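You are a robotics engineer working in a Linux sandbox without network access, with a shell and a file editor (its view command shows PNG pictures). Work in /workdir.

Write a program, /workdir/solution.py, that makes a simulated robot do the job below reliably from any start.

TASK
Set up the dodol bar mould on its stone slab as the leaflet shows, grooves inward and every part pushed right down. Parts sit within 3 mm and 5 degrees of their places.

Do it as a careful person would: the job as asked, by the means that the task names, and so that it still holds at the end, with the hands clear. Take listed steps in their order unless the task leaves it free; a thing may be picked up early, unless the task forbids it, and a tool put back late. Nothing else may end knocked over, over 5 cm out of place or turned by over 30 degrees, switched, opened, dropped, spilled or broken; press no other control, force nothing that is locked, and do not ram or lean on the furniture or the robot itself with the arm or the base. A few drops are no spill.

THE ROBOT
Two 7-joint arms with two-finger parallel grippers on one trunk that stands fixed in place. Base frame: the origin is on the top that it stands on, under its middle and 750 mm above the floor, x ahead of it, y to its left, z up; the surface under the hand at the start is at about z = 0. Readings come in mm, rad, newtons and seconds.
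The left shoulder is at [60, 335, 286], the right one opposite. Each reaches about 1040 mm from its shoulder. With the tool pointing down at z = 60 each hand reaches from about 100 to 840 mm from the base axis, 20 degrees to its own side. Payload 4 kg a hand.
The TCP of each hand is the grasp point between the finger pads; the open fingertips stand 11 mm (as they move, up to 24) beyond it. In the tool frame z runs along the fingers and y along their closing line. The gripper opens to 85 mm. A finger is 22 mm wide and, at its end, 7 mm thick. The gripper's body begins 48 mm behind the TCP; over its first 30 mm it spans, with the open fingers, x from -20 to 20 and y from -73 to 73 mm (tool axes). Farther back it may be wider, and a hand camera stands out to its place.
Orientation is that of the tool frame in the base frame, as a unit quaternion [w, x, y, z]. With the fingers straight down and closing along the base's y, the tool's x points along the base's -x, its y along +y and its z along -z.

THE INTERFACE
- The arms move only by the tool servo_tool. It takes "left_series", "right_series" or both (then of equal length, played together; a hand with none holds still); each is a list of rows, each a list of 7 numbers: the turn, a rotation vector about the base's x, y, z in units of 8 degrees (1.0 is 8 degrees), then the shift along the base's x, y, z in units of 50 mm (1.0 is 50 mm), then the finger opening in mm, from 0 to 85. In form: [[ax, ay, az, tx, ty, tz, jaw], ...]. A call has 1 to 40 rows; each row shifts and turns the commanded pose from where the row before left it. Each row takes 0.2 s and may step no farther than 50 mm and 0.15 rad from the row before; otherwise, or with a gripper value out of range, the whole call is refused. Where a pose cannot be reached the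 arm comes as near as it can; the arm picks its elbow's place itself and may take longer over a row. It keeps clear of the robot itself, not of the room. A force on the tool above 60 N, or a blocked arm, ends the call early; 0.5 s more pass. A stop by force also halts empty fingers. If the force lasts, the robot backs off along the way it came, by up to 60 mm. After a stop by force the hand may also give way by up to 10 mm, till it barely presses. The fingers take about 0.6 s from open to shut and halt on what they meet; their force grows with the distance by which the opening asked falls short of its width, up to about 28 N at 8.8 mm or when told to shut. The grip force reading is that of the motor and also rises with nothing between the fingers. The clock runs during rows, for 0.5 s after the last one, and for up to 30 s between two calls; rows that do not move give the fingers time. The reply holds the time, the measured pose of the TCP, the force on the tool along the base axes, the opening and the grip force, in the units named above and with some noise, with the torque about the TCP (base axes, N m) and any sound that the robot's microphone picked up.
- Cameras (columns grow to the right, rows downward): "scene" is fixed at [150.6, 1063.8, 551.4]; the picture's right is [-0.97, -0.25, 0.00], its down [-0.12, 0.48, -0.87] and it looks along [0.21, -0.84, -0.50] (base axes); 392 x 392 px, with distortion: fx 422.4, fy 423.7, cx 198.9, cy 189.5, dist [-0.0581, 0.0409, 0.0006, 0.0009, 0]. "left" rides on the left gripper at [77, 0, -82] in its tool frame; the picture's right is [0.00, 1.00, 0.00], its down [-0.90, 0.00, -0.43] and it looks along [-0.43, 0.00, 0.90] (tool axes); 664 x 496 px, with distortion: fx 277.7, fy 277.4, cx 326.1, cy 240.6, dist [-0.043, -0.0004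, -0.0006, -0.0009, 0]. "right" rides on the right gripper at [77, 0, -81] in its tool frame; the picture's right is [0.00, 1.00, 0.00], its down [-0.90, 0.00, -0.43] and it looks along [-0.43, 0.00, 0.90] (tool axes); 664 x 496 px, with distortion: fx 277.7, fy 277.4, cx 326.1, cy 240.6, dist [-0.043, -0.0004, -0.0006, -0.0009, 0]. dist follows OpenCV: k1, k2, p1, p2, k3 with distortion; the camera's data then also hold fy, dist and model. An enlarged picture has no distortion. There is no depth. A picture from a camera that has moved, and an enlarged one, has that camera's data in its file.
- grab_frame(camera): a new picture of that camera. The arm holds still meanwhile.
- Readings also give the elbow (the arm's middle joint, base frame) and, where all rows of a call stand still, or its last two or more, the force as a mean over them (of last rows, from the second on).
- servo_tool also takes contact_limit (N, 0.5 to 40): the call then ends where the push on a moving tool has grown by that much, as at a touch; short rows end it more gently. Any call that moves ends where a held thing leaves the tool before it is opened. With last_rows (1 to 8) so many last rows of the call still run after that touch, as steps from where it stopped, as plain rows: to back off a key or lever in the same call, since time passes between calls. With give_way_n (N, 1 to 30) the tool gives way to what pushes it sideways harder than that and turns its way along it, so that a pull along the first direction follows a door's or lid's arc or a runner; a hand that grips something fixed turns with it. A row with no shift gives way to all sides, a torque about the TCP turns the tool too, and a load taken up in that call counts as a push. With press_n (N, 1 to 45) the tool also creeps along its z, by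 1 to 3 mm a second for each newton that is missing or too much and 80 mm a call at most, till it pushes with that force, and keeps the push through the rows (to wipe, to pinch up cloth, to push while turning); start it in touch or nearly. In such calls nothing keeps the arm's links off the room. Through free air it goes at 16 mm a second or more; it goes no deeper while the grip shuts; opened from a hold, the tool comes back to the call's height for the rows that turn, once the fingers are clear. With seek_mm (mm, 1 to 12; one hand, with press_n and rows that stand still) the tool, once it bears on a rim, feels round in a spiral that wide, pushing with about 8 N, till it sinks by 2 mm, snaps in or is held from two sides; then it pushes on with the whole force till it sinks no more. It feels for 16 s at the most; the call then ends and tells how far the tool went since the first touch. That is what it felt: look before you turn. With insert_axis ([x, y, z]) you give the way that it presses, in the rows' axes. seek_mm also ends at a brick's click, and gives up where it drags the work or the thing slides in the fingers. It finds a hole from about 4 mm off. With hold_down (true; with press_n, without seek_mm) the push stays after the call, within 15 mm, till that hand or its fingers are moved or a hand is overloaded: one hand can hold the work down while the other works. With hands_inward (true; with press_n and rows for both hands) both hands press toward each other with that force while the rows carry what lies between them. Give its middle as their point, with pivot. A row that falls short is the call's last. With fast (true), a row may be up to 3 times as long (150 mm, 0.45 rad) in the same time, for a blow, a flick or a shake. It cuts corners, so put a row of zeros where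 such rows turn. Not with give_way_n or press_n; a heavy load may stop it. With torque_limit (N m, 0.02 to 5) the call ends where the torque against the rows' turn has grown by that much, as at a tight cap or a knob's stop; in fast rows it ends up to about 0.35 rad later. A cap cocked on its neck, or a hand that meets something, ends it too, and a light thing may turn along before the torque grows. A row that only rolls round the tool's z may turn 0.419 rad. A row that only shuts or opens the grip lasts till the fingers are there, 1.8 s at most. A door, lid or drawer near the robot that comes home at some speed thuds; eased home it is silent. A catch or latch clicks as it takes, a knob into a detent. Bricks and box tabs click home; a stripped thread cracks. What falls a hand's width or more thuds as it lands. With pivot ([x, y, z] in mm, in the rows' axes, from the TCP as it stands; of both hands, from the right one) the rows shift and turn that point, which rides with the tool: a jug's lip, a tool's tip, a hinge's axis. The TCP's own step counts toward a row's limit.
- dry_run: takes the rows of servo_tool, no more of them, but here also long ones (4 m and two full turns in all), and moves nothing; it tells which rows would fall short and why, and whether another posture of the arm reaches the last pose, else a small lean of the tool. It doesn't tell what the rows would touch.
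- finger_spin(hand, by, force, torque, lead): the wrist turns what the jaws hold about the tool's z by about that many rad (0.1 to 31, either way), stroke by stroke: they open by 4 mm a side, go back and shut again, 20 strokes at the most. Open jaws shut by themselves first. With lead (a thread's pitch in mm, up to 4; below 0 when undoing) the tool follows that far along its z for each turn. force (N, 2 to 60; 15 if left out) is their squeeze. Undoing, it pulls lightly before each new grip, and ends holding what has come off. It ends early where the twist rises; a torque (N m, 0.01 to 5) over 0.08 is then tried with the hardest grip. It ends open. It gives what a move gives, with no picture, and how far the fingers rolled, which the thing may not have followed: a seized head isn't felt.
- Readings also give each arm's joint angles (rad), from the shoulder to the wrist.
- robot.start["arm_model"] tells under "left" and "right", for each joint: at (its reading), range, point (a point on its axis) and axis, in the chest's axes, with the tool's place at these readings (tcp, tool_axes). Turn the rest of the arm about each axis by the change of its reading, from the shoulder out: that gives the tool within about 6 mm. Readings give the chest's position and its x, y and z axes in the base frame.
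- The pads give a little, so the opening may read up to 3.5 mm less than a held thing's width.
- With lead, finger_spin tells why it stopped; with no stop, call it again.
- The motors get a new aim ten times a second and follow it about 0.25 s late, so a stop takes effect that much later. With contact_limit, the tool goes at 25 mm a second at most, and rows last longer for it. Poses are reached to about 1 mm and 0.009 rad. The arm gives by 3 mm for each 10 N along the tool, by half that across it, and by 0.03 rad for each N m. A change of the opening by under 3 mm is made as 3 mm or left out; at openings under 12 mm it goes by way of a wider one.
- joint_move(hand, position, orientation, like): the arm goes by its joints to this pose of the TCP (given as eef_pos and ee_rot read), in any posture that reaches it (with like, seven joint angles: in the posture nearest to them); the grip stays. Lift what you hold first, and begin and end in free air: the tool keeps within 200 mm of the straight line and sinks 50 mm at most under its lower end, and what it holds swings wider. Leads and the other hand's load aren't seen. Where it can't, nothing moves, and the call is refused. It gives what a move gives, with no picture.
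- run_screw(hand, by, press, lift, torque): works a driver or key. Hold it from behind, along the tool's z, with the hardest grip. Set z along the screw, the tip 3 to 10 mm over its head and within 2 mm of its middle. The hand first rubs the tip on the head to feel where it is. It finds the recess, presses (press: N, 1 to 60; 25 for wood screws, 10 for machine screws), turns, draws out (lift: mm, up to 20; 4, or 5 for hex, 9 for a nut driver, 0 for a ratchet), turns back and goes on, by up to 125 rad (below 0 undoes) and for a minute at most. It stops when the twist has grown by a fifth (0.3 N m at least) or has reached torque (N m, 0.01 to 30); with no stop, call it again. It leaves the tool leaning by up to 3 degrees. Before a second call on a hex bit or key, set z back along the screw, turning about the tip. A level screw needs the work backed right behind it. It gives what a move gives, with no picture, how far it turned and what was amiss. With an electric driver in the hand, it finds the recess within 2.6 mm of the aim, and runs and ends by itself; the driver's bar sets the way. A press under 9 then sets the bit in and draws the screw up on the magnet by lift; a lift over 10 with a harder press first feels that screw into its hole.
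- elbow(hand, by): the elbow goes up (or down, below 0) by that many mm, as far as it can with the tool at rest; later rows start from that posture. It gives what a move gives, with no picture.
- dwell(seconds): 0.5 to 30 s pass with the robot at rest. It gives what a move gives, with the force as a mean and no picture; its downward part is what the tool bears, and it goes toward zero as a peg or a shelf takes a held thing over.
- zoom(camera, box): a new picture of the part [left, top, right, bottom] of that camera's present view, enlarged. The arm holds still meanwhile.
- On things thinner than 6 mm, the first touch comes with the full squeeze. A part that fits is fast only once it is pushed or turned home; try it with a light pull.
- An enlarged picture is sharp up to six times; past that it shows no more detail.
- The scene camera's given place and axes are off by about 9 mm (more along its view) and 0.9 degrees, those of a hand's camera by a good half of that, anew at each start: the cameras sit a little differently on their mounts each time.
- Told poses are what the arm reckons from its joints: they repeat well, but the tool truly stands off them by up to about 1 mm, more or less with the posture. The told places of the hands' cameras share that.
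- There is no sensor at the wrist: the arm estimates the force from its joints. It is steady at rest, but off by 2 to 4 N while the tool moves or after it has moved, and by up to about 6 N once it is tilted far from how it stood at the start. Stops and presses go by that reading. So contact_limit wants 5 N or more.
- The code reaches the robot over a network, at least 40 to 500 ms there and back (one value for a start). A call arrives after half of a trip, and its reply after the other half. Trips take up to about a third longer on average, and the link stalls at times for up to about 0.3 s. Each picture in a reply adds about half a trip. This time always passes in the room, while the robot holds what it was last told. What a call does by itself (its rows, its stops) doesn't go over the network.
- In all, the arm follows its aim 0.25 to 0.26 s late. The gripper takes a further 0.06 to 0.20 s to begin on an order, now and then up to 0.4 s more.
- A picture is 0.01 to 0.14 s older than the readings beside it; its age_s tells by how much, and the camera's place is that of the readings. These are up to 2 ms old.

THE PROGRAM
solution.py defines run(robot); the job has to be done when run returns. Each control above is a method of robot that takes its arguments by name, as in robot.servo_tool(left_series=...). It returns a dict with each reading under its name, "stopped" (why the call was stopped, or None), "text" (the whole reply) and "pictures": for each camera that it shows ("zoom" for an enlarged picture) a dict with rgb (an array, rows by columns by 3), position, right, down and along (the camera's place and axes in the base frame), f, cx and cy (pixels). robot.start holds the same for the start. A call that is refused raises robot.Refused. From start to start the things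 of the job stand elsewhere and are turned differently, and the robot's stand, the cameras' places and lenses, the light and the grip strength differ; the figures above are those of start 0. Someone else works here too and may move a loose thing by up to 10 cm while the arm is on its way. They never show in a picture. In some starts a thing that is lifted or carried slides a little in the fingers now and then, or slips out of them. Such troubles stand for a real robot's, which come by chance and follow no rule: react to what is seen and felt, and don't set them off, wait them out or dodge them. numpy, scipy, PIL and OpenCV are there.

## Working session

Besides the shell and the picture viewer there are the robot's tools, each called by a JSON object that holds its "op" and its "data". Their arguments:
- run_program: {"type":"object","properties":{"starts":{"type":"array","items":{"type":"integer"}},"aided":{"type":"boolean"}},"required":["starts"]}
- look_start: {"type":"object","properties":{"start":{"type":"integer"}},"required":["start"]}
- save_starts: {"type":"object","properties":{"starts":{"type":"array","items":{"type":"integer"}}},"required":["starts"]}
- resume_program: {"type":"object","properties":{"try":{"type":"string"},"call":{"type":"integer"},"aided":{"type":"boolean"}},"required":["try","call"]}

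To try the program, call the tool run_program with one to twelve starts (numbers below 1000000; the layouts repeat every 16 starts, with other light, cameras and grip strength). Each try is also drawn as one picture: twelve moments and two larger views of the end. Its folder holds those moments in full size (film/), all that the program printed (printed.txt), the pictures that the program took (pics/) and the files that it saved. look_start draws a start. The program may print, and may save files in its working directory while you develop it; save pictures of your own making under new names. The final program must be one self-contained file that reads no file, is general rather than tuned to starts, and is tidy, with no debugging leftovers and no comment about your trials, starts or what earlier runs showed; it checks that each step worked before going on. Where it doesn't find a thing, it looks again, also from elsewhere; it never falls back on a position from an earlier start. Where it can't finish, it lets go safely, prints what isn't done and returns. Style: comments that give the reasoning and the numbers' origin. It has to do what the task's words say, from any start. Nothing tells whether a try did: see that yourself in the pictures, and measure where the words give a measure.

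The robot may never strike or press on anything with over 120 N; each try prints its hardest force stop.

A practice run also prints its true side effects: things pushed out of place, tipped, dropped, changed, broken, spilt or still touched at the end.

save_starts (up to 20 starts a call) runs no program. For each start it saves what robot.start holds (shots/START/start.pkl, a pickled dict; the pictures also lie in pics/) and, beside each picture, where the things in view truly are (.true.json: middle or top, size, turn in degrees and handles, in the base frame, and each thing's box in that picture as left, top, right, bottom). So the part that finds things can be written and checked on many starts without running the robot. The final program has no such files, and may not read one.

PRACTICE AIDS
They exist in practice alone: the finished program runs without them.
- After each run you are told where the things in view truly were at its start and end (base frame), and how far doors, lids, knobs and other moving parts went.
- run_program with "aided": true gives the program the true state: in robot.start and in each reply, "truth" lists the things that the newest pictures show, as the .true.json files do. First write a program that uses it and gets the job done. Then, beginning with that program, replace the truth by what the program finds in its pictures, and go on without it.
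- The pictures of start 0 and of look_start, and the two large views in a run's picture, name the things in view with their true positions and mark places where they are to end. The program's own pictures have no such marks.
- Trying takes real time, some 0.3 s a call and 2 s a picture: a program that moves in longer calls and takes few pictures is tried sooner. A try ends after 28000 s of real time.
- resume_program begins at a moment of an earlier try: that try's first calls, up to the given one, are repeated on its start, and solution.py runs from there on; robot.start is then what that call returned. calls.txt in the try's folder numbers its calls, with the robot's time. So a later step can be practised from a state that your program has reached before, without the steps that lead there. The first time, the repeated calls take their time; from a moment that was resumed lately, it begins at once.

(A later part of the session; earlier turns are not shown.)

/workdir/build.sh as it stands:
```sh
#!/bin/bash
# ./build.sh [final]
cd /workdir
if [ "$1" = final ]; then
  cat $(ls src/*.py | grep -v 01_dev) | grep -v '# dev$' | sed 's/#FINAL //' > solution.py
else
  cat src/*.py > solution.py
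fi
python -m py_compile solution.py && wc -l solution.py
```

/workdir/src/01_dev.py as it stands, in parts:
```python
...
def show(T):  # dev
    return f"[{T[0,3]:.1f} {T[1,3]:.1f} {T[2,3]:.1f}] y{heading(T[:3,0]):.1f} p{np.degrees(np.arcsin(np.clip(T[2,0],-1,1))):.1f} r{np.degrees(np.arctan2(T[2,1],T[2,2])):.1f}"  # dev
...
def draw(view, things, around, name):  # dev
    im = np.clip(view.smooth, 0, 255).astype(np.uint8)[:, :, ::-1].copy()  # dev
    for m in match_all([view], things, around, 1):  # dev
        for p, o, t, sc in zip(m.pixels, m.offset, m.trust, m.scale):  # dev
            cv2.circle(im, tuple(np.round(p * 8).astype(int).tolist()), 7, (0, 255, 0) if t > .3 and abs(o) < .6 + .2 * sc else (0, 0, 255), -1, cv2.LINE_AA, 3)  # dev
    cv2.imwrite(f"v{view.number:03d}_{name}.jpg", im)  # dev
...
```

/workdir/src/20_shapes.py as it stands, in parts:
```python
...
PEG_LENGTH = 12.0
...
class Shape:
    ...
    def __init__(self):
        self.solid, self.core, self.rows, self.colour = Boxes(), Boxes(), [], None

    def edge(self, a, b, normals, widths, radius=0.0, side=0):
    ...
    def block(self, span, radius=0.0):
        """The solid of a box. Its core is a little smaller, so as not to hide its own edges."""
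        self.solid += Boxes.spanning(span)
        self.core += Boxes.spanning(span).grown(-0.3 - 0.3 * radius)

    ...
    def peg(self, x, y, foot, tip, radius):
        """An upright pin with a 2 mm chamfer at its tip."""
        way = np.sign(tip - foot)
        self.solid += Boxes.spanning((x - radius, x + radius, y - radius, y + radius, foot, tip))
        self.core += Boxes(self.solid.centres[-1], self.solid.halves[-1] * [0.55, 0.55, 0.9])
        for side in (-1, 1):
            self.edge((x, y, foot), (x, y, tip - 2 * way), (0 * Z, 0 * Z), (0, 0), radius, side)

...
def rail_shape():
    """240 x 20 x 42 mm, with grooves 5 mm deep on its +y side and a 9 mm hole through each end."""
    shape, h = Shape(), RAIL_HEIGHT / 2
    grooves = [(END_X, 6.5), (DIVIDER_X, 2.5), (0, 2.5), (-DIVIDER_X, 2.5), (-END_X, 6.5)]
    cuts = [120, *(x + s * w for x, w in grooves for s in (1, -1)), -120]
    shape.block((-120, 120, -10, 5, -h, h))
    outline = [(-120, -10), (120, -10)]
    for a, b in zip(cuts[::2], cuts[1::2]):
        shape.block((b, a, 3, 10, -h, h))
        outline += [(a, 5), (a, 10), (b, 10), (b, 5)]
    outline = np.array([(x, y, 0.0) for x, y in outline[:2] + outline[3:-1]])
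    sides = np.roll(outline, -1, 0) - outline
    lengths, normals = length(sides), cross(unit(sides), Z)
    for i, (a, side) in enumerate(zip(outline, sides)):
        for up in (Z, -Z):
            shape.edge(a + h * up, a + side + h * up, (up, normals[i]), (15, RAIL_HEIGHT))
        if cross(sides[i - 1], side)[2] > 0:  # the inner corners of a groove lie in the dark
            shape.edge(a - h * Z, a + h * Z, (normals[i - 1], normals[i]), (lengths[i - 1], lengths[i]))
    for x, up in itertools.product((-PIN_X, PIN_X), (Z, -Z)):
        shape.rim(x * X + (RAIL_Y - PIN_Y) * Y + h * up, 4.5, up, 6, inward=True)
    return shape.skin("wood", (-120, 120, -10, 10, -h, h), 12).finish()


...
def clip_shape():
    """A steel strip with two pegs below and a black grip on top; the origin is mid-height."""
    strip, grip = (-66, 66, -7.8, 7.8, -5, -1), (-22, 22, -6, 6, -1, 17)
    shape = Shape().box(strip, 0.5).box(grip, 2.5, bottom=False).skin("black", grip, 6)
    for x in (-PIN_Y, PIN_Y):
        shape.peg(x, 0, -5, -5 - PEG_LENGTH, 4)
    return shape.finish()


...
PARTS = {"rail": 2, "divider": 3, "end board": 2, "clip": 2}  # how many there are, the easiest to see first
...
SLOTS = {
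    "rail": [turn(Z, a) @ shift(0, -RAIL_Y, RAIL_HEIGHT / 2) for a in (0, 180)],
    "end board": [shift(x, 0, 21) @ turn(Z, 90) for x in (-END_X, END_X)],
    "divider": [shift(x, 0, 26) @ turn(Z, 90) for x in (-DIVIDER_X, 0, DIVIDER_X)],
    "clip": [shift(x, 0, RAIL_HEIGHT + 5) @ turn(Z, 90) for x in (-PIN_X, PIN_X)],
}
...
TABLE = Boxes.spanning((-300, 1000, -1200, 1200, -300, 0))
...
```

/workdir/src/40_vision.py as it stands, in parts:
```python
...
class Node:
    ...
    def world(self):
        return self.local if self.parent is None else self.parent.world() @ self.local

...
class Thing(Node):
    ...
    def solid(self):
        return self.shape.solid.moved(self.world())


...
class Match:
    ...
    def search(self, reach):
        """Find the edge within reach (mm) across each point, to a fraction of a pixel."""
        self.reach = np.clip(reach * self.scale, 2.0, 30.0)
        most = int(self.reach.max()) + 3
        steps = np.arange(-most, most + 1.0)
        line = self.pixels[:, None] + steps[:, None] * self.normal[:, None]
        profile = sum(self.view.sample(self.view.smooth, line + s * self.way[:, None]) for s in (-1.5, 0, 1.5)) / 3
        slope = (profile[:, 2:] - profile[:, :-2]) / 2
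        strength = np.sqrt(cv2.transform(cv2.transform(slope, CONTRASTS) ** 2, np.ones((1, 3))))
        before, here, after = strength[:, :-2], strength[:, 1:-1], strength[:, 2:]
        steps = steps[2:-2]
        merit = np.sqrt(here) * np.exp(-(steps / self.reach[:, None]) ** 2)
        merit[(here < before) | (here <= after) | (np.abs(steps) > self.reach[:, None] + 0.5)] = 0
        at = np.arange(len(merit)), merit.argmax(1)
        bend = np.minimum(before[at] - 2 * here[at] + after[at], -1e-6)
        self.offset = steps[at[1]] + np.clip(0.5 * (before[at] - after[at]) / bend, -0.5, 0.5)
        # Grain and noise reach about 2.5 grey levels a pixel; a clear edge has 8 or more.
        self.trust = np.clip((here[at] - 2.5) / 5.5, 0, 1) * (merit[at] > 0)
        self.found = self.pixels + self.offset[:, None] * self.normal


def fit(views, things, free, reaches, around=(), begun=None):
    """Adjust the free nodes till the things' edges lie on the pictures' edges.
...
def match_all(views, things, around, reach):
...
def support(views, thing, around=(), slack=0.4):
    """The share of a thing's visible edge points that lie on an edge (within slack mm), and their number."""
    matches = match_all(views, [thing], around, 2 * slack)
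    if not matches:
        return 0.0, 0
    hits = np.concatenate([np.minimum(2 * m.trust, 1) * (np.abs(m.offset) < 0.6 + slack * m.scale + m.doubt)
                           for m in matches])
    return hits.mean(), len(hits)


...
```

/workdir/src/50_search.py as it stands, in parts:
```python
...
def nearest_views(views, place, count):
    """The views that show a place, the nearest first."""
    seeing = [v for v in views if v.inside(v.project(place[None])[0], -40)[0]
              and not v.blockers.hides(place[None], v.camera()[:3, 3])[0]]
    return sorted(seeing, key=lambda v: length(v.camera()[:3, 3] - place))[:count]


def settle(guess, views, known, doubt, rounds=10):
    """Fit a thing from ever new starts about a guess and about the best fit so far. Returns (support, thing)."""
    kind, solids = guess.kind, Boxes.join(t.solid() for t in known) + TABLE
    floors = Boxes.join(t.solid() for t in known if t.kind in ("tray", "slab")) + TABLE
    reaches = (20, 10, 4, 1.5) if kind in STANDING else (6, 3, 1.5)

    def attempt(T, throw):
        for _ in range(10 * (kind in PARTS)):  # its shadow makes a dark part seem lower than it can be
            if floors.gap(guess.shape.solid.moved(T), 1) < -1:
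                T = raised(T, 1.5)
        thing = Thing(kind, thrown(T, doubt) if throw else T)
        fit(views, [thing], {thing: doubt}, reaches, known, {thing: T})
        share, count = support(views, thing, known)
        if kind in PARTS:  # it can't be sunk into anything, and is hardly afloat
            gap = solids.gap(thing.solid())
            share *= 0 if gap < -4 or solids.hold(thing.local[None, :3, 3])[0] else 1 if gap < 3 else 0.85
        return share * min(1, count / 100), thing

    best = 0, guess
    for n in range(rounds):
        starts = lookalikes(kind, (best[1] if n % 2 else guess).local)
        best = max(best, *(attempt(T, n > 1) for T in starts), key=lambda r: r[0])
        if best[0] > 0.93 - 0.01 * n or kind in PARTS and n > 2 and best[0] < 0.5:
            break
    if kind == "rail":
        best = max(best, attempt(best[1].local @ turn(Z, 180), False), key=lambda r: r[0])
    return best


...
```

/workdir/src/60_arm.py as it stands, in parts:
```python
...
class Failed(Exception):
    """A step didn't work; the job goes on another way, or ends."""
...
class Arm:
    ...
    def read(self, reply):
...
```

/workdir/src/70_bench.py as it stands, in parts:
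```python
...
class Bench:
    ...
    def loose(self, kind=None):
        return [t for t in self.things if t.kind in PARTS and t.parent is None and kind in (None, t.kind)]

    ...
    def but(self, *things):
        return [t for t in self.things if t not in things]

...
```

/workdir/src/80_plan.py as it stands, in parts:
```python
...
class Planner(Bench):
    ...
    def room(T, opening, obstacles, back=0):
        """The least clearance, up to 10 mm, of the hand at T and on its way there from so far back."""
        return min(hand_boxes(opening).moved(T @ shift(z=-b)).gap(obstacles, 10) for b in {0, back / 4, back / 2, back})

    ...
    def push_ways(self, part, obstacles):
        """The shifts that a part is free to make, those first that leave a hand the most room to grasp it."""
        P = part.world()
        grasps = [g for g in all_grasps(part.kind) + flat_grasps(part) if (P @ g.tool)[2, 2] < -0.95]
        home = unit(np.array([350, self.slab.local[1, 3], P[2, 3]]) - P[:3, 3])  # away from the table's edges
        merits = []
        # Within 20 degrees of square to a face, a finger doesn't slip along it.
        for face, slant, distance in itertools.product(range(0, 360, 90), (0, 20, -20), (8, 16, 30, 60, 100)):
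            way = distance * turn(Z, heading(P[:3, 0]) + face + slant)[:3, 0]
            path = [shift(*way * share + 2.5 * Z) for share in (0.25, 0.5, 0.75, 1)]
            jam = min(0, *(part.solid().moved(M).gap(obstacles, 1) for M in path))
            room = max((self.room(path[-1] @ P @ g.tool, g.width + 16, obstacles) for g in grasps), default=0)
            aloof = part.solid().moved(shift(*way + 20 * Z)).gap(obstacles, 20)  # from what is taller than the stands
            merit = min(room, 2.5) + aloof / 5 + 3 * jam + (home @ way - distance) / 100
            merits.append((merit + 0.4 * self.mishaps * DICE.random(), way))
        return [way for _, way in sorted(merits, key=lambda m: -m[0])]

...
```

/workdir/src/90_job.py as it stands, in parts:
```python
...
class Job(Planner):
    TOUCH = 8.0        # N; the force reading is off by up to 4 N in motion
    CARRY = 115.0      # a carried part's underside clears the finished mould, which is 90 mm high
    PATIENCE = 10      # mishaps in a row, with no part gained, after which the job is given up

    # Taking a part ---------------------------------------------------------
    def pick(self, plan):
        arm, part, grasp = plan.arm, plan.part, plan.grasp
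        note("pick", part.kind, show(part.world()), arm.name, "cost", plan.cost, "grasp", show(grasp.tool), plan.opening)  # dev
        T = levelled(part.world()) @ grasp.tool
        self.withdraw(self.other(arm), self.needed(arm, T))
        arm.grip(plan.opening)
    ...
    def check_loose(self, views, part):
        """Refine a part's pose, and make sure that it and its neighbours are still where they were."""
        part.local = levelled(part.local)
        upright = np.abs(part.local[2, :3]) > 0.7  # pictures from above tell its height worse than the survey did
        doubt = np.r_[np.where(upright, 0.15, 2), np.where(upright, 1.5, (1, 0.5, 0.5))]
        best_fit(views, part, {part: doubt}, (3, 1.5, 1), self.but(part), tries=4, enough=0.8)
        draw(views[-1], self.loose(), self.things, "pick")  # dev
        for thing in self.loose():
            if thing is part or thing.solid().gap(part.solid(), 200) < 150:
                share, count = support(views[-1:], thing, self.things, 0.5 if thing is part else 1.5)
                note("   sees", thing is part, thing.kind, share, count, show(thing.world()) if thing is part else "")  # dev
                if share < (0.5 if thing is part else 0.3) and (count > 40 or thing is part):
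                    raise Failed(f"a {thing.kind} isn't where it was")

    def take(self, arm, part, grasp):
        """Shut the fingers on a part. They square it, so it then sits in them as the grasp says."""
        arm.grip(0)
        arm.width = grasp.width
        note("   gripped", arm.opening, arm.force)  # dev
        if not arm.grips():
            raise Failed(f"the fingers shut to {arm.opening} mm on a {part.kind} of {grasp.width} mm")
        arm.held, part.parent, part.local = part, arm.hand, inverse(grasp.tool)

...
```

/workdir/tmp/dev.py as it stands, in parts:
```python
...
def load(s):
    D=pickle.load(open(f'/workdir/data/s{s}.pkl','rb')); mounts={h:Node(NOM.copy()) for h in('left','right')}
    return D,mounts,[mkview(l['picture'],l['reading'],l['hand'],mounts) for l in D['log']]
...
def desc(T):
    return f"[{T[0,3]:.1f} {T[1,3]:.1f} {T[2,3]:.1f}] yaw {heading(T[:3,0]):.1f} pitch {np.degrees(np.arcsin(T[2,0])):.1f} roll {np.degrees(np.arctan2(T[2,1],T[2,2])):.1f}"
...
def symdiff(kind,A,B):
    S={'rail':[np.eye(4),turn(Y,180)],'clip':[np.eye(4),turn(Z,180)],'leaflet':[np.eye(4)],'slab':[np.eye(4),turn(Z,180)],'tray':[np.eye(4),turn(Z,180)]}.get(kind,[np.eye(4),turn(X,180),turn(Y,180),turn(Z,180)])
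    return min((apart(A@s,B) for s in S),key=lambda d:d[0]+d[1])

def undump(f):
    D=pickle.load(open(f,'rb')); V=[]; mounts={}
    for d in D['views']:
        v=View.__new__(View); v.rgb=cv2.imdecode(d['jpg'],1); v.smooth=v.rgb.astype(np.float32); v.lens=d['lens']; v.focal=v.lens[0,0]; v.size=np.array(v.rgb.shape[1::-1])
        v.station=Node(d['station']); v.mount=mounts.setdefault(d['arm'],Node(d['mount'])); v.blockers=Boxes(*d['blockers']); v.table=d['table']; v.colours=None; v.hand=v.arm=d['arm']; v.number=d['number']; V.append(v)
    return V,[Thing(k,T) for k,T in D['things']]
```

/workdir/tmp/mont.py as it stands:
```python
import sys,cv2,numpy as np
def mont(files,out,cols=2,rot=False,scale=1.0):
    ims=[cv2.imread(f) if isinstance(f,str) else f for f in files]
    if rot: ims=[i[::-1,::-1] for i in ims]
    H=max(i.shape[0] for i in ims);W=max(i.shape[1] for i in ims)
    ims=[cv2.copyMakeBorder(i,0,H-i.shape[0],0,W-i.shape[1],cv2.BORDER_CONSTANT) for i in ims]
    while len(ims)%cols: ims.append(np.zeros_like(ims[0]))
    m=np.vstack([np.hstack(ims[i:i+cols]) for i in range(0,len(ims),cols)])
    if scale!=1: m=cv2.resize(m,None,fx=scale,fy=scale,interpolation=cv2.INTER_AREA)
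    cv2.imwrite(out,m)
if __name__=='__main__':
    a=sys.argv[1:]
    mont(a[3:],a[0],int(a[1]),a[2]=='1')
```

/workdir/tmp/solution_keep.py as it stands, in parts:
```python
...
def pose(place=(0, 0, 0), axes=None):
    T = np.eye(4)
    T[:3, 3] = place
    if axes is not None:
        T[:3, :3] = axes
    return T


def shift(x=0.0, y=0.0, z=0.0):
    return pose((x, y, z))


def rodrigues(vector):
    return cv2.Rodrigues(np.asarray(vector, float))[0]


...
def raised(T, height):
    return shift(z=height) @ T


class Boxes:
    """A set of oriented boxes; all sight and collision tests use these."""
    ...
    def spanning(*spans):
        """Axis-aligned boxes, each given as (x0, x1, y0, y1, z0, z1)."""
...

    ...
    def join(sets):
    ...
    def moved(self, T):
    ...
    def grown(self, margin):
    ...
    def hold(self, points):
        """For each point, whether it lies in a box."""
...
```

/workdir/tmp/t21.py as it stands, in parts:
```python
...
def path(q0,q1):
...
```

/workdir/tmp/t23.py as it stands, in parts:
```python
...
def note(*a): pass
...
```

View /workdir/tmp/m.jpg

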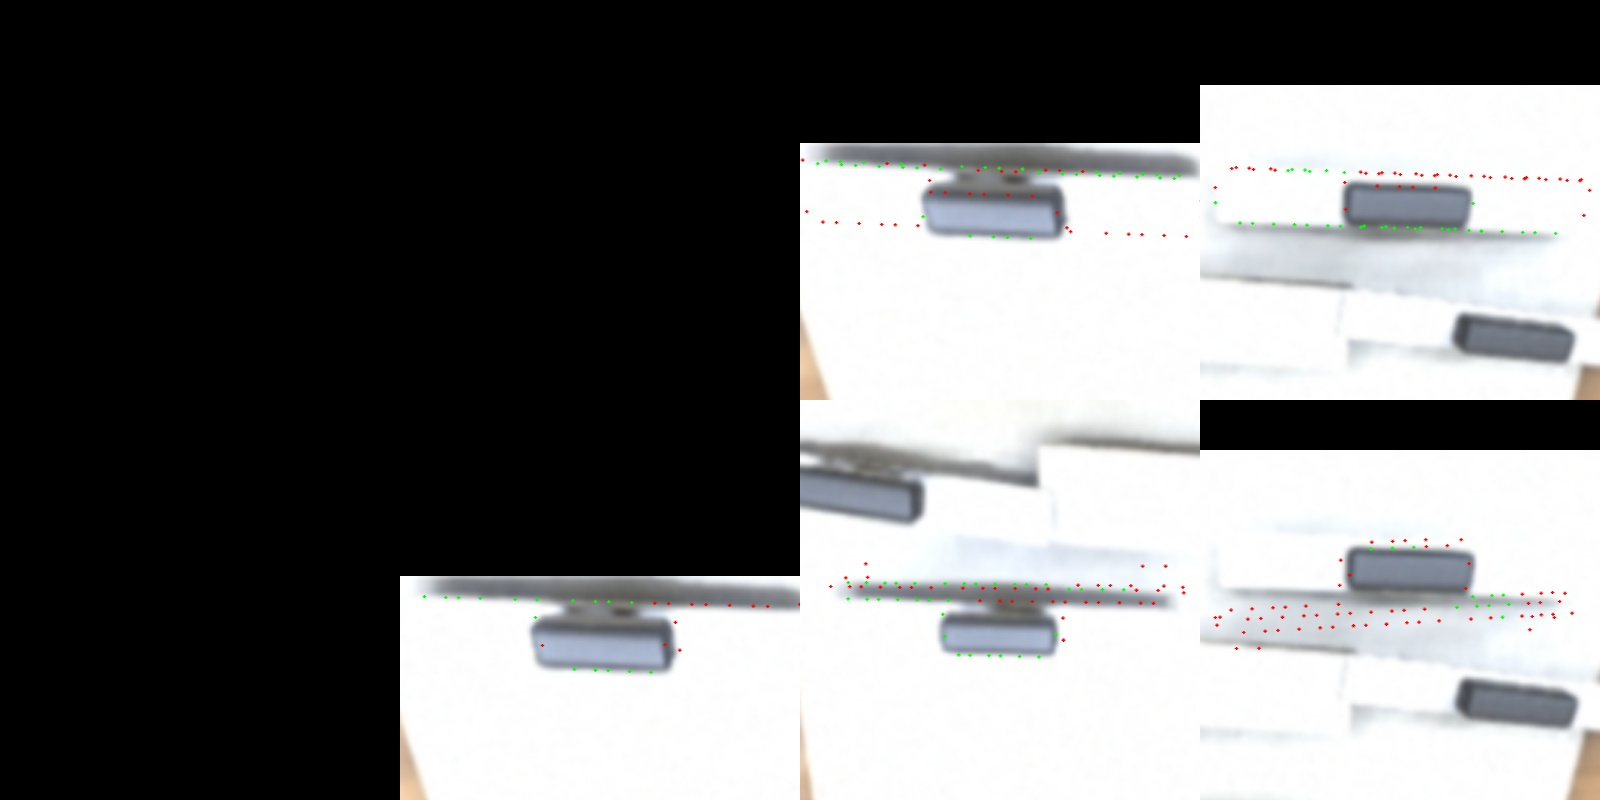

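```bash
cd /workdir && python - <<'EOF'
def sub(p,a,b):
    s=open(p).read(); assert a in s,(p,a); open(p,'w').write(s.replace(a,b))
sub('src/40_vision.py','''        self.found = self.pixels + self.offset[:, None] * self.normal
''','''        self.found = self.pixels + self.offset[:, None] * self.normal
        # Steel on a white board shows no edge where the picture is washed out.
        self.glare = self.thing.shape.steel.hold(self.points) & (profile[:, most - 1:most + 2].min((1, 2)) > 244)
''')
sub('src/40_vision.py','''    matches = match_all(views, [thing], around, 2 * slack)
    if not matches:
        return 0.0, 0
    hits = np.concatenate([np.minimum(2 * m.trust, 1) * (np.abs(m.offset) < 0.6 + slack * m.scale + m.doubt)
                           for m in matches])
    return hits.mean(), len(hits)
''','''    hits = []
    for m in match_all(views, [thing], around, 2 * slack):
        hit = np.minimum(2 * m.trust, 1) * (np.abs(m.offset) < 0.6 + slack * m.scale + m.doubt)
        hits += hit[~m.glare].tolist()
    return sum(hits) / max(len(hits), 1), len(hits)
''')
sub('src/20_shapes.py','''        self.solid, self.core, self.rows, self.colour = Boxes(), Boxes(), [], None
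''','''        self.solid, self.core, self.steel, self.rows, self.colour = Boxes(), Boxes(), Boxes(), [], None
''')
sub('src/20_shapes.py','''        shape.peg(x, 0, -5, -5 - PEG_LENGTH, 4)
''','''        shape.peg(x, 0, -5, -5 - PEG_LENGTH, 4)
    shape.steel = Boxes.spanning((-67, 67, -9, 9, -18, 0))
''')
sub('src/50_search.py','''def settle(guess,''','''def at_rest(part, solids):
    """Whether a part is borne up: however it tips, its middle can't sink by 4 mm without meeting something."""
    T, sunk = part.world(), min(solids.gap(part.solid(), 1), 0) - 0.3
    arms = np.maximum(part.shape.half[[1, 0, 0]], part.shape.half[[2, 2, 1]])
    tips = [np.zeros(3), *(s * mm * np.eye(3)[k] / arms[k] for k in range(3) for s in (-1, 1) for mm in (3, 5, 8))]
    return all(solids.gap(part.shape.solid.moved(raised(T @ pose(axes=rodrigues(tip)), -4)), 1) < sunk for tip in tips)


def settle(guess,''')
sub('src/50_search.py','''        if kind in PARTS:  # it can't be sunk into anything, and is hardly afloat
            gap = solids.gap(thing.solid())
            share *= 0 if gap < -4 or solids.hold(thing.local[None, :3, 3])[0] else 1 if gap < 3 else 0.85
''','''        if kind in PARTS and share > 0.4:  # it can't be sunk into anything, and is hardly afloat
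            sunk = solids.gap(thing.solid()) < -4 or solids.hold(thing.local[None, :3, 3])[0]
            share *= 0 if sunk else 1 if at_rest(thing, solids) else 0.85
''')
sub('src/90_job.py',open('src/90_job.py').read().split('        draw(views[-1], self.loose(), self.things, "pick")  # dev\n')[1].split('    def take(')[0],
'''        share = support(views[-1:], part, self.things, 0.5)[0]
        note("   sees True", part.kind, share, 99, show(part.world()))  # dev
        if share < 0.5:
            raise Failed(f"the {part.kind} isn't where it was")
        for thing in self.loose():
            if thing is not part and thing.solid().gap(part.solid(), 200) < 150:
                seen = Thing(thing.kind, thing.local)  # off to the side of the picture it may seem 3 mm off
                fit(views[-1:], [seen], {seen: (2, 2, 2, 1, 1, 1)}, (5, 2), self.but(thing))
                share, count = support(views[-1:], seen, self.but(thing), 1.5)
                note("   sees False", thing.kind, share, count)  # dev
                if share < 0.3 and count > 40:
                    raise Failed(f"the {thing.kind} beside it isn't where it was")

''')
sub('src/90_job.py','PATIENCE = 10 ','PATIENCE = 16 ')
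sub('src/80_plan.py','''(8, 16, 30, 60, 100)):''','''(8, 16, 30, 60, 100, 150)):''')
sub('src/80_plan.py','''            room = max((self.room(path[-1] @ P @ g.tool, g.width + 16, obstacles) for g in grasps), default=0)
''','''            room = max((self.room(shift(*way) @ P @ g.tool, g.width + 16, obstacles) for g in grasps), default=0)
''')
sub('src/80_plan.py','''            merit = min(room, 2.5) + aloof / 5 + 3 * jam + (home @ way - distance) / 100
''','''            gain = 7 - distance / 50 if room > 2 else room + distance / 100  # if none is enough, a long one changes most
            merit = gain + aloof / 5 + 3 * jam + home @ way / 100
''')
EOF
./build.sh; cat >> tmp/t25.py <<'EOF'
S=Boxes.join(t.solid() for t in known)+TABLE
print(at_rest(true,S),at_rest(wrong,S))
EOF
OMP_NUM_THREADS=1 python tmp/t25.py runs/019_start47/d076_stock.pkl
cat > tmp/t26.py <<'EOF'
# at_rest on all parts in all dumps
exec(open('/workdir/tmp/dev.py').read())
n=0;t0=time.time()
for f in sorted(glob.glob('/workdir/runs/*/d*_stock.pkl')):
    T=[Thing(k,P) for k,P in pickle.load(open(f,'rb'))['things']]
    for t in T:
        if t.kind in PARTS:
            n+=1; S=Boxes.join(o.solid() for o in T if o is not t)+TABLE
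            if not at_rest(t,S): print(f[14:],t.kind,desc(t.local),round(S.gap(t.solid()),1))
print(n,time.time()-t0)
EOF
OMP_NUM_THREADS=1 python tmp/t26.py
```

```text
2078 solution.py
[362.5 441.3 25.3] yaw -92.3 pitch 0.0 roll 0.1 [372.3 440.2 30.9] yaw -89.4 pitch 11.7 roll 86.4
raw (0.9241535033745627, 379) [(5, 0.99), (6, 0.9), (7, 1.0), (4, 0.87), (3, 0.99), (8, 0.85), (2, 0.95), (18, 0.75)]
  fit (0.9226209813009494, 378) [362.6 441.2 25.4] yaw -92.2 pitch 0.1 roll 0.1 colour [2084.36]
raw (0.733049214452796, 397) [(5, 0.87), (6, 0.62), (7, 0.93), (4, 0.51), (3, 0.92), (8, 0.33), (2, 0.85), (18, 0.46)]
  fit (0.736420651875502, 397) [372.1 440.3 31.1] yaw -89.6 pitch 11.6 roll 86.8 colour [1749.86]
raw (0.9395714722849705, 270) [(75, 0.0), (74, 1.0), (76, 0.94), (73, 0.93), (57, 0.95), (58, 0.82), (59, 1.0), (56, 0.92)]
  fit (0.9268140337624393, 273) [362.7 441.4 24.9] yaw -92.2 pitch 0.2 roll 0.2 colour [1389.35]
raw (0.7514378467161879, 419) [(74, 0.89), (76, 0.96), (57, 0.87), (73, 0.45), (58, 0.63), (59, 0.96), (56, 0.56), (55, 0.91)]
  fit (0.758855988225135, 419) [372.3 440.3 31.0] yaw -89.4 pitch 11.8 roll 86.4 colour [1626.03]
True False
015_start19/d130_stock.pkl rail [382.5 -273.8 48.9] yaw 5.4 pitch -0.2 roll -0.3 -10.4
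015_start19/d130_stock.pkl clip [272.8 -229.2 74.1] yaw 95.2 pitch 0.2 roll -0.3 -10.4
015_start19/d130_stock.pkl divider [377.4 -221.4 54.1] yaw 95.1 pitch -0.1 roll -0.1 -1.9
015_start19/d130_stock.pkl divider [416.2 -218.5 54.0] yaw -85.0 pitch -0.4 roll 0.1 -2.8
015_start19/d158_stock.pkl clip [272.9 -229.0 74.3] yaw 95.2 pitch 0.2 roll -0.2 5.7
015_start19/d158_stock.pkl clip [481.9 -209.4 74.7] yaw -85.1 pitch -0.1 roll 2.0 6.2
015_start19/d186_stock.pkl clip [272.6 -229.0 74.1] yaw 95.1 pitch 0.2 roll -0.2 5.5
015_start19/d186_stock.pkl clip [482.1 -209.4 74.4] yaw 94.9 pitch 0.1 roll 0.0 6.0
015_start19/d214_stock.pkl clip [272.7 -229.0 74.2] yaw 95.1 pitch 0.2 roll -0.0 5.5
015_start19/d214_stock.pkl clip [483.3 -208.9 72.2] yaw -84.8 pitch -0.8 roll 0.1 3.0
015_start19/d242_stock.pkl clip [272.7 -229.1 74.4] yaw 95.2 pitch 0.2 roll -0.2 5.7
015_start19/d242_stock.pkl clip [482.2 -209.5 75.5] yaw -85.1 pitch -0.2 roll -5.8 6.6
015_start19/d270_stock.pkl clip [272.6 -229.0 74.4] yaw 95.1 pitch 0.2 roll -0.3 5.6
015_start19/d298_stock.pkl clip [272.8 -229.0 74.6] yaw 95.2 pitch 0.2 roll -0.3 5.8
015_start19/d326_stock.pkl clip [272.8 -229.1 74.9] yaw 95.1 pitch 0.2 roll -0.1 6.1
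015_start19/d326_stock.pkl clip [481.9 -209.4 75.1] yaw -85.1 pitch -0.1 roll 0.2 6.7
015_start19/d354_stock.pkl clip [272.9 -228.9 74.9] yaw 95.2 pitch 0.2 roll -0.2 6.1
015_start19/d354_stock.pkl clip [482.0 -209.4 75.4] yaw -85.1 pitch -0.1 roll 2.1 6.8
015_start19/d382_stock.pkl clip [481.9 -209.4 75.2] yaw 94.9 pitch 0.2 roll 0.2 6.7
015_start19/d410_stock.pkl clip [482.0 -209.4 75.4] yaw -85.1 pitch -0.1 roll 0.2 6.9
015_start30/d054_stock.pkl rail [248.5 -14.8 47.4] yaw -86.1 pitch 0.0 roll -0.6 -9.6
015_start30/d054_stock.pkl rail [359.5 -6.5 47.7] yaw 94.0 pitch 0.2 roll 0.0 -9.4
015_start30/d072_stock.pkl rail [248.7 -14.9 47.9] yaw -86.2 pitch -0.0 roll -0.7 -9.7
015_start30/d072_stock.pkl rail [359.5 -6.3 48.0] yaw 94.0 pitch 0.1 roll 0.0 -9.5
015_start30/d154_stock.pkl rail [248.9 -14.4 48.1] yaw -86.0 pitch 0.2 roll -0.5 -10.0
015_start30/d154_stock.pkl rail [359.3 -6.7 48.4] yaw 93.8 pitch -0.1 roll -0.0 -9.8
015_start30/d184_stock.pkl clip [310.8 -115.9 74.8] yaw 4.0 pitch 0.1 roll -0.3 6.4
015_start30/d212_stock.pkl clip [310.8 -115.8 74.6] yaw -175.9 pitch -0.1 roll 0.3 6.4
015_start30/d240_stock.pkl clip [310.7 -115.8 74.4] yaw 4.0 pitch 0.1 roll -0.2 6.1
015_start30/d268_stock.pkl clip [310.9 -115.8 74.5] yaw 4.1 pitch 0.1 roll -0.3 6.2
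015_start30/d296_stock.pkl clip [310.6 -115.8 74.4] yaw 4.1 pitch 0.2 roll -0.0 6.0
015_start30/d324_stock.pkl clip [310.9 -115.7 74.8] yaw -175.8 pitch -0.1 roll 0.4 6.5
015_start30/d352_stock.pkl clip [310.8 -115.7 74.8] yaw -176.0 pitch 0.0 roll 0.5 6.5
015_start30/d380_stock.pkl clip [310.8 -115.7 74.8] yaw -175.9 pitch 0.1 roll 0.6 6.4
016_start22/d017_stock.pkl divider [237.5 -514.6 39.8] yaw 86.2 pitch -0.1 roll 3.5 -1.1
016_start22/d074_stock.pkl rail [350.8 -185.1 47.1] yaw -173.0 pitch -0.1 roll -0.2 -10.6
016_start22/d074_stock.pkl rail [364.4 -293.5 47.0] yaw 7.0 pitch 0.0 roll -0.3 -10.3
016_start22/d100_stock.pkl rail [350.9 -185.0 47.0] yaw -173.0 pitch -0.1 roll -0.3 -10.5
016_start22/d100_stock.pkl rail [364.2 -293.7 46.9] yaw 6.9 pitch -0.0 roll -0.4 -10.2
016_start22/d145_stock.pkl rail [351.4 -184.9 47.1] yaw -173.1 pitch -0.1 roll -0.2 -10.5
016_start22/d145_stock.pkl rail [364.8 -294.0 47.0] yaw 7.1 pitch -0.0 roll -0.2 -10.0
016_start22/d183_stock.pkl rail [351.5 -184.9 47.1] yaw -173.1 pitch -0.1 roll -0.1 -10.5
016_start22/d183_stock.pkl rail [364.9 -294.0 47.1] yaw 7.1 pitch -0.0 roll -0.3 -9.9
016_start22/d221_stock.pkl rail [351.4 -185.0 47.2] yaw -173.0 pitch -0.0 roll -0.1 -10.4
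016_start22/d221_stock.pkl rail [364.8 -294.1 47.1] yaw 7.1 pitch -0.1 roll -0.2 -10.5
016_start22/d221_stock.pkl clip [462.9 -226.9 73.5] yaw 97.0 pitch -0.0 roll -0.9 -10.5
016_start22/d248_stock.pkl rail [351.3 -184.8 47.2] yaw -173.1 pitch -0.0 roll -0.3 -10.4
016_start22/d248_stock.pkl rail [364.7 -294.0 47.1] yaw 7.1 pitch -0.1 roll -0.4 -10.6
016_start22/d248_stock.pkl clip [462.8 -226.8 73.6] yaw 96.9 pitch -0.1 roll -1.6 -10.6
016_start22/d270_stock.pkl rail [351.3 -184.9 47.2] yaw -173.1 pitch -0.1 roll -0.3 -10.4
016_start22/d270_stock.pkl rail [364.8 -294.1 47.1] yaw 7.1 pitch -0.0 roll -0.4 -10.6
016_start22/d270_stock.pkl clip [462.9 -226.9 73.6] yaw 96.9 pitch -0.1 roll -1.7 -10.6
016_start23/d044_stock.pkl rail [433.9 -108.0 48.5] yaw 88.1 pitch 0.0 roll -0.5 -9.6
016_start23/d070_stock.pkl rail [433.6 -107.3 48.6] yaw 87.9 pitch 0.0 roll -0.4 -9.7
016_start23/d070_stock.pkl rail [323.5 -103.4 48.2] yaw -92.0 pitch -0.1 roll -0.2 -10.4
016_start23/d108_stock.pkl rail [433.5 -107.8 48.6] yaw 88.0 pitch -0.1 roll -0.4 -10.0
016_start23/d108_stock.pkl rail [323.3 -103.8 48.2] yaw -92.1 pitch -0.0 roll -0.5 -10.1
016_start23/d126_stock.pkl rail [433.5 -107.9 48.6] yaw 88.0 pitch -0.1 roll -0.4 -10.0
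016_start23/d126_stock.pkl rail [323.2 -103.8 48.1] yaw -92.1 pitch -0.0 roll -0.5 -10.0
016_start23/d152_stock.pkl rail [433.7 -108.3 48.8] yaw 87.9 pitch -0.1 roll -0.4 -10.1
016_start23/d152_stock.pkl rail [323.4 -104.2 48.5] yaw -92.1 pitch -0.1 roll -0.5 -9.9
016_start23/d170_stock.pkl rail [433.7 -108.3 48.9] yaw 87.8 pitch -0.1 roll -0.4 -10.0
016_start23/d170_stock.pkl rail [323.4 -104.1 48.5] yaw -92.1 pitch -0.1 roll -0.6 -9.9
016_start23/d188_stock.pkl rail [433.7 -108.2 48.9] yaw 87.8 pitch -0.0 roll -0.4 -10.0
016_start23/d188_stock.pkl rail [323.3 -104.0 48.5] yaw -92.1 pitch -0.1 roll -0.5 -9.9
016_start23/d206_stock.pkl rail [433.7 -108.2 48.9] yaw 87.8 pitch -0.1 roll -0.4 -10.0
016_start23/d206_stock.pkl rail [323.4 -104.1 48.6] yaw -92.1 pitch -0.1 roll -0.5 -9.9
016_start23/d224_stock.pkl rail [433.7 -108.2 48.9] yaw 87.8 pitch -0.1 roll -0.4 -10.0
016_start23/d224_stock.pkl rail [323.3 -104.0 48.5] yaw -92.1 pitch -0.1 roll -0.6 -9.9
016_start23/d242_stock.pkl rail [433.7 -108.3 48.9] yaw 87.8 pitch -0.1 roll -0.4 -10.0
016_start23/d242_stock.pkl rail [323.3 -104.1 48.5] yaw -92.1 pitch -0.1 roll -0.5 -9.9
016_start23/d270_stock.pkl rail [434.0 -108.5 49.0] yaw 88.0 pitch -0.1 roll -0.4 -9.6
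016_start23/d270_stock.pkl rail [323.4 -104.8 48.6] yaw -92.1 pitch -0.0 roll -0.5 -10.2
016_start23/d286_stock.pkl rail [434.1 -108.6 49.0] yaw 88.0 pitch -0.1 roll -0.4 -9.6
016_start23/d286_stock.pkl rail [323.5 -104.8 48.6] yaw -92.1 pitch 0.0 roll -0.5 -10.2
016_start23/d302_stock.pkl rail [434.0 -108.6 49.0] yaw 88.0 pitch -0.1 roll -0.4 -9.5
016_start23/d302_stock.pkl rail [323.3 -104.7 48.6] yaw -92.1 pitch 0.0 roll -0.6 -10.1
016_start23/d318_stock.pkl rail [434.1 -108.6 49.0] yaw 88.0 pitch -0.1 roll -0.4 -9.5
016_start23/d318_stock.pkl rail [323.4 -104.8 48.6] yaw -92.1 pitch 0.0 roll -0.5 -10.1
016_start23/d334_stock.pkl rail [434.1 -108.6 49.0] yaw 88.0 pitch -0.1 roll -0.4 -9.5
016_start23/d334_stock.pkl rail [323.4 -104.8 48.6] yaw -92.1 pitch -0.0 roll -0.5 -10.1
016_start23/d350_stock.pkl rail [434.0 -108.6 49.0] yaw 88.0 pitch -0.1 roll -0.4 -9.5
016_start23/d350_stock.pkl rail [323.4 -104.7 48.6] yaw -92.1 pitch -0.0 roll -0.6 -10.1
016_start24/d108_stock.pkl rail [309.3 -120.3 48.0] yaw 9.4 pitch 0.0 roll -0.2 -9.4
016_start24/d108_stock.pkl rail [291.9 -10.9 48.1] yaw -170.4 pitch 0.0 roll -0.4 -10.3
016_start24/d154_stock.pkl rail [308.6 -120.4 48.0] yaw 9.4 pitch -0.1 roll -0.2 -9.4
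016_start24/d154_stock.pkl rail [291.2 -11.0 48.1] yaw -170.4 pitch 0.0 roll -0.3 -10.2
016_start24/d172_stock.pkl rail [308.7 -120.4 48.1] yaw 9.4 pitch -0.0 roll -0.2 -9.3
016_start24/d172_stock.pkl rail [291.2 -11.0 48.1] yaw -170.4 pitch 0.0 roll -0.4 -10.3
017_start23/d046_stock.pkl rail [433.8 -108.4 48.4] yaw 87.9 pitch -0.0 roll -0.5 -9.8
017_start23/d072_stock.pkl rail [433.6 -108.1 48.5] yaw 87.8 pitch -0.0 roll -0.5 -9.9
017_start23/d072_stock.pkl rail [323.7 -104.6 48.2] yaw -92.0 pitch -0.0 roll -0.2 -10.4
017_start23/d110_stock.pkl rail [434.0 -108.5 48.5] yaw 88.0 pitch -0.1 roll -0.5 -9.6
017_start23/d110_stock.pkl rail [323.7 -104.7 48.3] yaw -92.0 pitch 0.0 roll -0.5 -10.2
017_start23/d128_stock.pkl rail [434.1 -108.6 48.6] yaw 88.0 pitch -0.1 roll -0.5 -9.5
017_start23/d128_stock.pkl rail [323.7 -104.8 48.2] yaw -92.0 pitch -0.0 roll -0.5 -10.2
017_start25/d078_stock.pkl rail [359.6 -74.7 48.1] yaw 0.2 pitch 0.0 roll -0.2 -9.5
017_start25/d078_stock.pkl rail [359.1 36.2 48.1] yaw -179.9 pitch -0.0 roll -0.2 -9.9
017_start25/d108_stock.pkl rail [360.3 -74.9 48.1] yaw 0.2 pitch 0.1 roll -0.2 -9.7
017_start25/d108_stock.pkl rail [360.0 36.0 48.1] yaw -179.9 pitch -0.1 roll -0.2 -9.7
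017_start25/d126_stock.pkl rail [360.2 -74.7 48.1] yaw 0.2 pitch 0.1 roll -0.2 -9.7
017_start25/d126_stock.pkl rail [359.9 36.1 48.1] yaw -179.9 pitch -0.1 roll -0.2 -9.8
017_start25/d174_stock.pkl rail [360.4 -75.1 48.3] yaw 0.1 pitch 0.1 roll -0.2 -9.3
017_start25/d174_stock.pkl rail [360.2 35.9 48.3] yaw -179.9 pitch -0.1 roll -0.2 -9.9
018_start42/d094_stock.pkl rail [349.8 -115.2 48.0] yaw -81.8 pitch -0.3 roll -0.4 -10.2
018_start42/d094_stock.pkl rail [459.5 -99.0 48.2] yaw 98.3 pitch 0.0 roll -0.3 -9.6
018_start42/d112_stock.pkl rail [349.9 -115.1 47.9] yaw -81.7 pitch -0.2 roll -0.5 -10.0
018_start42/d112_stock.pkl rail [459.5 -99.0 48.3] yaw 98.3 pitch 0.1 roll -0.3 -9.7
018_start42/d130_stock.pkl rail [349.9 -115.1 47.9] yaw -81.7 pitch -0.2 roll -0.5 -9.9
018_start42/d130_stock.pkl rail [459.5 -99.1 48.3] yaw 98.3 pitch 0.1 roll -0.3 -9.7
018_start42/d158_stock.pkl rail [350.0 -114.7 48.3] yaw -81.7 pitch -0.2 roll -0.6 -9.8
018_start42/d158_stock.pkl rail [459.8 -98.7 48.5] yaw 98.3 pitch 0.1 roll -0.3 -9.8
018_start42/d174_stock.pkl rail [350.1 -114.8 48.3] yaw -81.7 pitch -0.2 roll -0.6 -9.8
018_start42/d174_stock.pkl rail [459.8 -98.7 48.6] yaw 98.3 pitch 0.1 roll -0.3 -9.7
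018_start42/d190_stock.pkl rail [350.0 -114.7 48.3] yaw -81.7 pitch -0.2 roll -0.6 -9.8
018_start42/d190_stock.pkl rail [459.8 -98.7 48.7] yaw 98.3 pitch 0.1 roll -0.3 -9.6
018_start42/d206_stock.pkl rail [350.0 -114.7 48.4] yaw -81.7 pitch -0.3 roll -0.6 -9.8
018_start42/d206_stock.pkl rail [459.8 -98.7 48.7] yaw 98.3 pitch 0.1 roll -0.3 -9.6
018_start42/d222_stock.pkl rail [350.1 -114.8 48.4] yaw -81.7 pitch -0.3 roll -0.6 -9.8
018_start42/d222_stock.pkl rail [459.8 -98.7 48.8] yaw 98.3 pitch 0.1 roll -0.3 -9.5
018_start42/d238_stock.pkl rail [350.0 -114.8 48.4] yaw -81.7 pitch -0.3 roll -0.6 -9.8
018_start42/d238_stock.pkl rail [459.8 -98.7 48.8] yaw 98.3 pitch 0.1 roll -0.3 -9.5
018_start42/d254_stock.pkl rail [350.0 -114.8 48.5] yaw -81.7 pitch -0.2 roll -0.5 -9.8
018_start42/d254_stock.pkl rail [459.8 -98.8 48.8] yaw 98.3 pitch 0.1 roll -0.3 -9.5
018_start42/d270_stock.pkl rail [350.0 -114.7 48.5] yaw -81.7 pitch -0.3 roll -0.6 -9.8
018_start42/d270_stock.pkl rail [459.8 -98.7 48.9] yaw 98.3 pitch 0.1 roll -0.3 -9.4
018_start42/d286_stock.pkl rail [350.1 -114.8 48.5] yaw -81.6 pitch -0.3 roll -0.6 -9.8
018_start42/d286_stock.pkl rail [459.9 -98.7 48.8] yaw 98.3 pitch 0.1 roll -0.2 -9.4
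019_start34/d052_stock.pkl rail [278.6 6.7 48.3] yaw -166.7 pitch 0.0 roll -0.3 -10.5
019_start34/d052_stock.pkl rail [304.1 -100.0 48.3] yaw 13.5 pitch -0.0 roll -0.4 -10.2
019_start34/d070_stock.pkl rail [278.5 6.6 48.2] yaw -166.7 pitch 0.1 roll -0.3 -10.5
019_start34/d070_stock.pkl rail [304.0 -100.1 48.2] yaw 13.5 pitch -0.0 roll -0.5 -10.2
019_start34/d088_stock.pkl rail [278.6 6.6 48.2] yaw -166.7 pitch 0.1 roll -0.3 -10.6
019_start34/d088_stock.pkl rail [304.1 -100.1 48.1] yaw 13.5 pitch -0.1 roll -0.5 -10.2
019_start34/d105_stock.pkl rail [278.5 6.6 48.1] yaw -166.7 pitch 0.1 roll -0.3 -10.6
019_start34/d105_stock.pkl rail [304.0 -100.1 48.1] yaw 13.5 pitch -0.1 roll -0.5 -10.2
019_start38/d068_stock.pkl rail [366.0 -294.5 48.2] yaw 7.1 pitch 0.0 roll -0.2 -9.6
019_start38/d068_stock.pkl rail [352.6 -185.2 48.1] yaw -173.0 pitch -0.1 roll -0.2 -10.5
019_start38/d091_stock.pkl rail [365.9 -294.7 48.3] yaw 6.9 pitch 0.1 roll -0.2 -9.3
019_start38/d091_stock.pkl rail [352.8 -185.3 48.1] yaw -173.0 pitch -0.1 roll -0.2 -10.6
019_start38/d106_stock.pkl rail [365.8 -294.7 48.3] yaw 6.9 pitch 0.1 roll -0.2 -9.3
019_start38/d106_stock.pkl rail [352.8 -185.3 48.2] yaw -173.0 pitch -0.1 roll -0.2 -10.6
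019_start38/d121_stock.pkl rail [365.8 -294.8 48.3] yaw 6.9 pitch 0.1 roll -0.2 -9.3
019_start38/d121_stock.pkl rail [352.8 -185.3 48.2] yaw -173.0 pitch -0.1 roll -0.2 -10.6
019_start38/d158_stock.pkl rail [365.9 -294.7 48.3] yaw 7.0 pitch 0.0 roll -0.1 -9.3
019_start38/d158_stock.pkl rail [352.8 -184.9 48.2] yaw -173.2 pitch -0.1 roll -0.1 -10.4
019_start38/d175_stock.pkl rail [365.8 -294.7 48.4] yaw 7.0 pitch 0.1 roll -0.1 -9.3
019_start38/d175_stock.pkl rail [352.7 -184.8 48.2] yaw -173.2 pitch -0.1 roll -0.2 -10.4
019_start38/d200_stock.pkl rail [366.0 -294.8 48.4] yaw 7.0 pitch 0.0 roll -0.1 -9.3
019_start38/d200_stock.pkl rail [352.8 -184.9 48.2] yaw -173.2 pitch -0.1 roll -0.1 -10.4
019_start38/d215_stock.pkl rail [366.0 -294.8 48.4] yaw 7.0 pitch 0.0 roll -0.2 -9.3
019_start38/d215_stock.pkl rail [352.9 -184.9 48.3] yaw -173.2 pitch -0.1 roll -0.1 -10.4
019_start38/d230_stock.pkl rail [366.1 -294.7 48.4] yaw 7.0 pitch -0.0 roll -0.1 -9.3
019_start38/d230_stock.pkl rail [352.9 -184.9 48.3] yaw -173.2 pitch -0.1 roll -0.1 -10.4
019_start38/d245_stock.pkl rail [366.0 -294.7 48.5] yaw 7.0 pitch -0.0 roll -0.1 -9.3
019_start38/d245_stock.pkl rail [352.8 -184.8 48.3] yaw -173.2 pitch -0.1 roll -0.1 -10.4
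019_start38/d262_stock.pkl rail [366.0 -294.8 48.5] yaw 7.0 pitch 0.1 roll -0.1 -9.2
019_start38/d262_stock.pkl rail [352.8 -184.9 48.4] yaw -173.2 pitch -0.1 roll -0.1 -10.5
019_start38/d277_stock.pkl rail [366.0 -294.8 48.5] yaw 7.0 pitch 0.0 roll -0.1 -9.2
019_start38/d277_stock.pkl rail [352.8 -184.9 48.4] yaw -173.2 pitch -0.1 roll -0.1 -10.5
019_start40/d052_stock.pkl rail [291.8 -11.4 48.9] yaw -170.7 pitch 0.0 roll -0.3 -10.4
019_start40/d052_stock.pkl rail [310.0 -120.2 49.0] yaw 9.2 pitch -0.1 roll -0.4 -9.7
019_start42/d052_stock.pkl rail [350.5 -114.8 48.3] yaw -81.8 pitch -0.2 roll -0.4 -10.5
019_start42/d052_stock.pkl rail [458.9 -99.4 48.4] yaw 98.3 pitch 0.1 roll -0.4 -10.5
019_start47/d076_stock.pkl rail [281.0 101.1 47.7] yaw -97.0 pitch -0.2 roll -0.3 -10.3
019_start47/d076_stock.pkl rail [390.2 87.7 48.0] yaw 83.0 pitch -0.0 roll -0.3 -9.8
019_start47/d076_stock.pkl clip [372.3 440.2 30.9] yaw -89.4 pitch 11.7 roll 86.4 1.2
019_start47/d140_stock.pkl rail [280.4 100.4 47.6] yaw -97.2 pitch -0.3 roll -0.4 -10.2
019_start47/d140_stock.pkl rail [390.3 87.4 47.8] yaw 83.0 pitch -0.0 roll -0.2 -9.9
019_start47/d140_stock.pkl clip [322.6 -10.7 73.8] yaw -6.9 pitch 0.1 roll -0.2 -9.9
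019_start47/d158_stock.pkl rail [280.3 100.7 47.5] yaw -97.2 pitch -0.3 roll -0.4 -10.2
019_start47/d158_stock.pkl rail [390.2 87.6 47.9] yaw 83.0 pitch 0.0 roll -0.2 -9.9
019_start47/d158_stock.pkl clip [322.5 -10.4 73.8] yaw -6.9 pitch 0.1 roll -0.3 -9.9
1097 4.2050371170043945
```

```bash
cd /workdir && python - <<'EOF'
def sub(p,a,b):
    s=open(p).read(); assert a in s,(p,a); open(p,'w').write(s.replace(a,b))
sub('src/20_shapes.py','''    shape.block((-120, 120, -10, 5, -h, h))
    outline = [(-120, -10), (120, -10)]
    for a, b in zip(cuts[::2], cuts[1::2]):
        shape.block((b, a, 3, 10, -h, h))
''','''    # The solid leaves the holes free: its middle, the wall outside the holes, the two ends, and the lands.
    shape.block((-100.5, 100.5, -10, 5, -h, h))
    shape.block((-120, 120, -10, -5.5, -h, h))
    shape.solid += Boxes.spanning((-120, -109.5, -10, 10, -h, h), (109.5, 120, -10, 10, -h, h))
    shape.core = Boxes.spanning((-120, 120, -10, 5, -h, h)).grown(-0.3)
    outline = [(-120, -10), (120, -10)]
    for a, b in zip(cuts[::2], cuts[1::2]):
        shape.block((b, a, 3.5, 10, -h, h))
''')
s=open('src/20_shapes.py').read()
s=s.replace('''    shape.block((-100.5, 100.5, -10, 5, -h, h))
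    shape.block((-120, 120, -10, -5.5, -h, h))
    shape.solid += Boxes.spanning((-120, -109.5, -10, 10, -h, h), (109.5, 120, -10, 10, -h, h))
''','''    shape.solid = Boxes.spanning((-100.5, 100.5, -10, 5, -h, h), (-120, 120, -10, -5.5, -h, h),
                                 (-120, -109.5, -10, 10, -h, h), (109.5, 120, -10, 10, -h, h))
''').replace("its middle, the wall outside the holes, the two ends, and the lands.","the middle, the wall outside them, the two ends, and then the lands.")
open('src/20_shapes.py','w').write(s)
EOF
./build.sh; OMP_NUM_THREADS=1 python tmp/t26.py | grep -v "start19\|start30" | head; cat > tmp/t27.py <<'EOF'
# forget each placed part in a dump in turn; is it found again at its slot?
exec(open('/workdir/tmp/dev.py').read())
for f in sys.argv[1:]:
    V,T=undump(f); slab=T[0]
    for t in T:
        if t.kind in PARTS and any(symdiff(t.kind,slab.local@s,t.local)[0]<3 for s in SLOTS[t.kind]):
            s=min(SLOTS[t.kind],key=lambda s:symdiff(t.kind,slab.local@s,t.local)[0]); g=Thing(t.kind,slab.local@s)
            share,p=settle(g,nearest_views(V,g.local[:3,3],8),[o for o in T if o is not t],(2,1,4,2,2,1),rounds=2)
            print(f[5:16],t.kind,round(share,2),np.round(symdiff(t.kind,g.local,p.local),1))
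EOF
OMP_NUM_THREADS=1 python tmp/t27.py runs/019_start47/d158_stock.pkl runs/019_start34/d052_stock.pkl runs/019_start38/d277_stock.pkl
```

```text
2081 solution.py
016_start22/d017_stock.pkl divider [237.5 -514.6 39.8] yaw 86.2 pitch -0.1 roll 3.5 -1.1
019_start47/d076_stock.pkl clip [372.3 440.2 30.9] yaw -89.4 pitch 11.7 roll 86.4 1.2
1097 3.9299142360687256
019_start47 rail 0.91 [0.2 0.5]
019_start47 rail 0.96 [0.8 0.2]
019_start47 end board 0.96 [1.6 0.2]
019_start47 end board 0.95 [0.6 0.4]
019_start47 divider 0.94 [0.9 0.4]
019_start47 divider 0.91 [1.1 0.2]
019_start47 clip 1.0 [0.6 1. ]
019_start47 divider 0.97 [0.5 0.2]
019_start34 rail 0.98 [1.  0.3]
019_start34 rail 0.98 [0.7 0.3]
019_start38 rail 0.96 [1.  0.1]
019_start38 rail 0.94 [0.8 0.2]
019_start38 end board 0.96 [2.  0.2]
019_start38 divider 0.99 [1.  0.3]
019_start38 end board 0.92 [1.  0.2]
019_start38 divider 0.99 [1.6 0.6]
```

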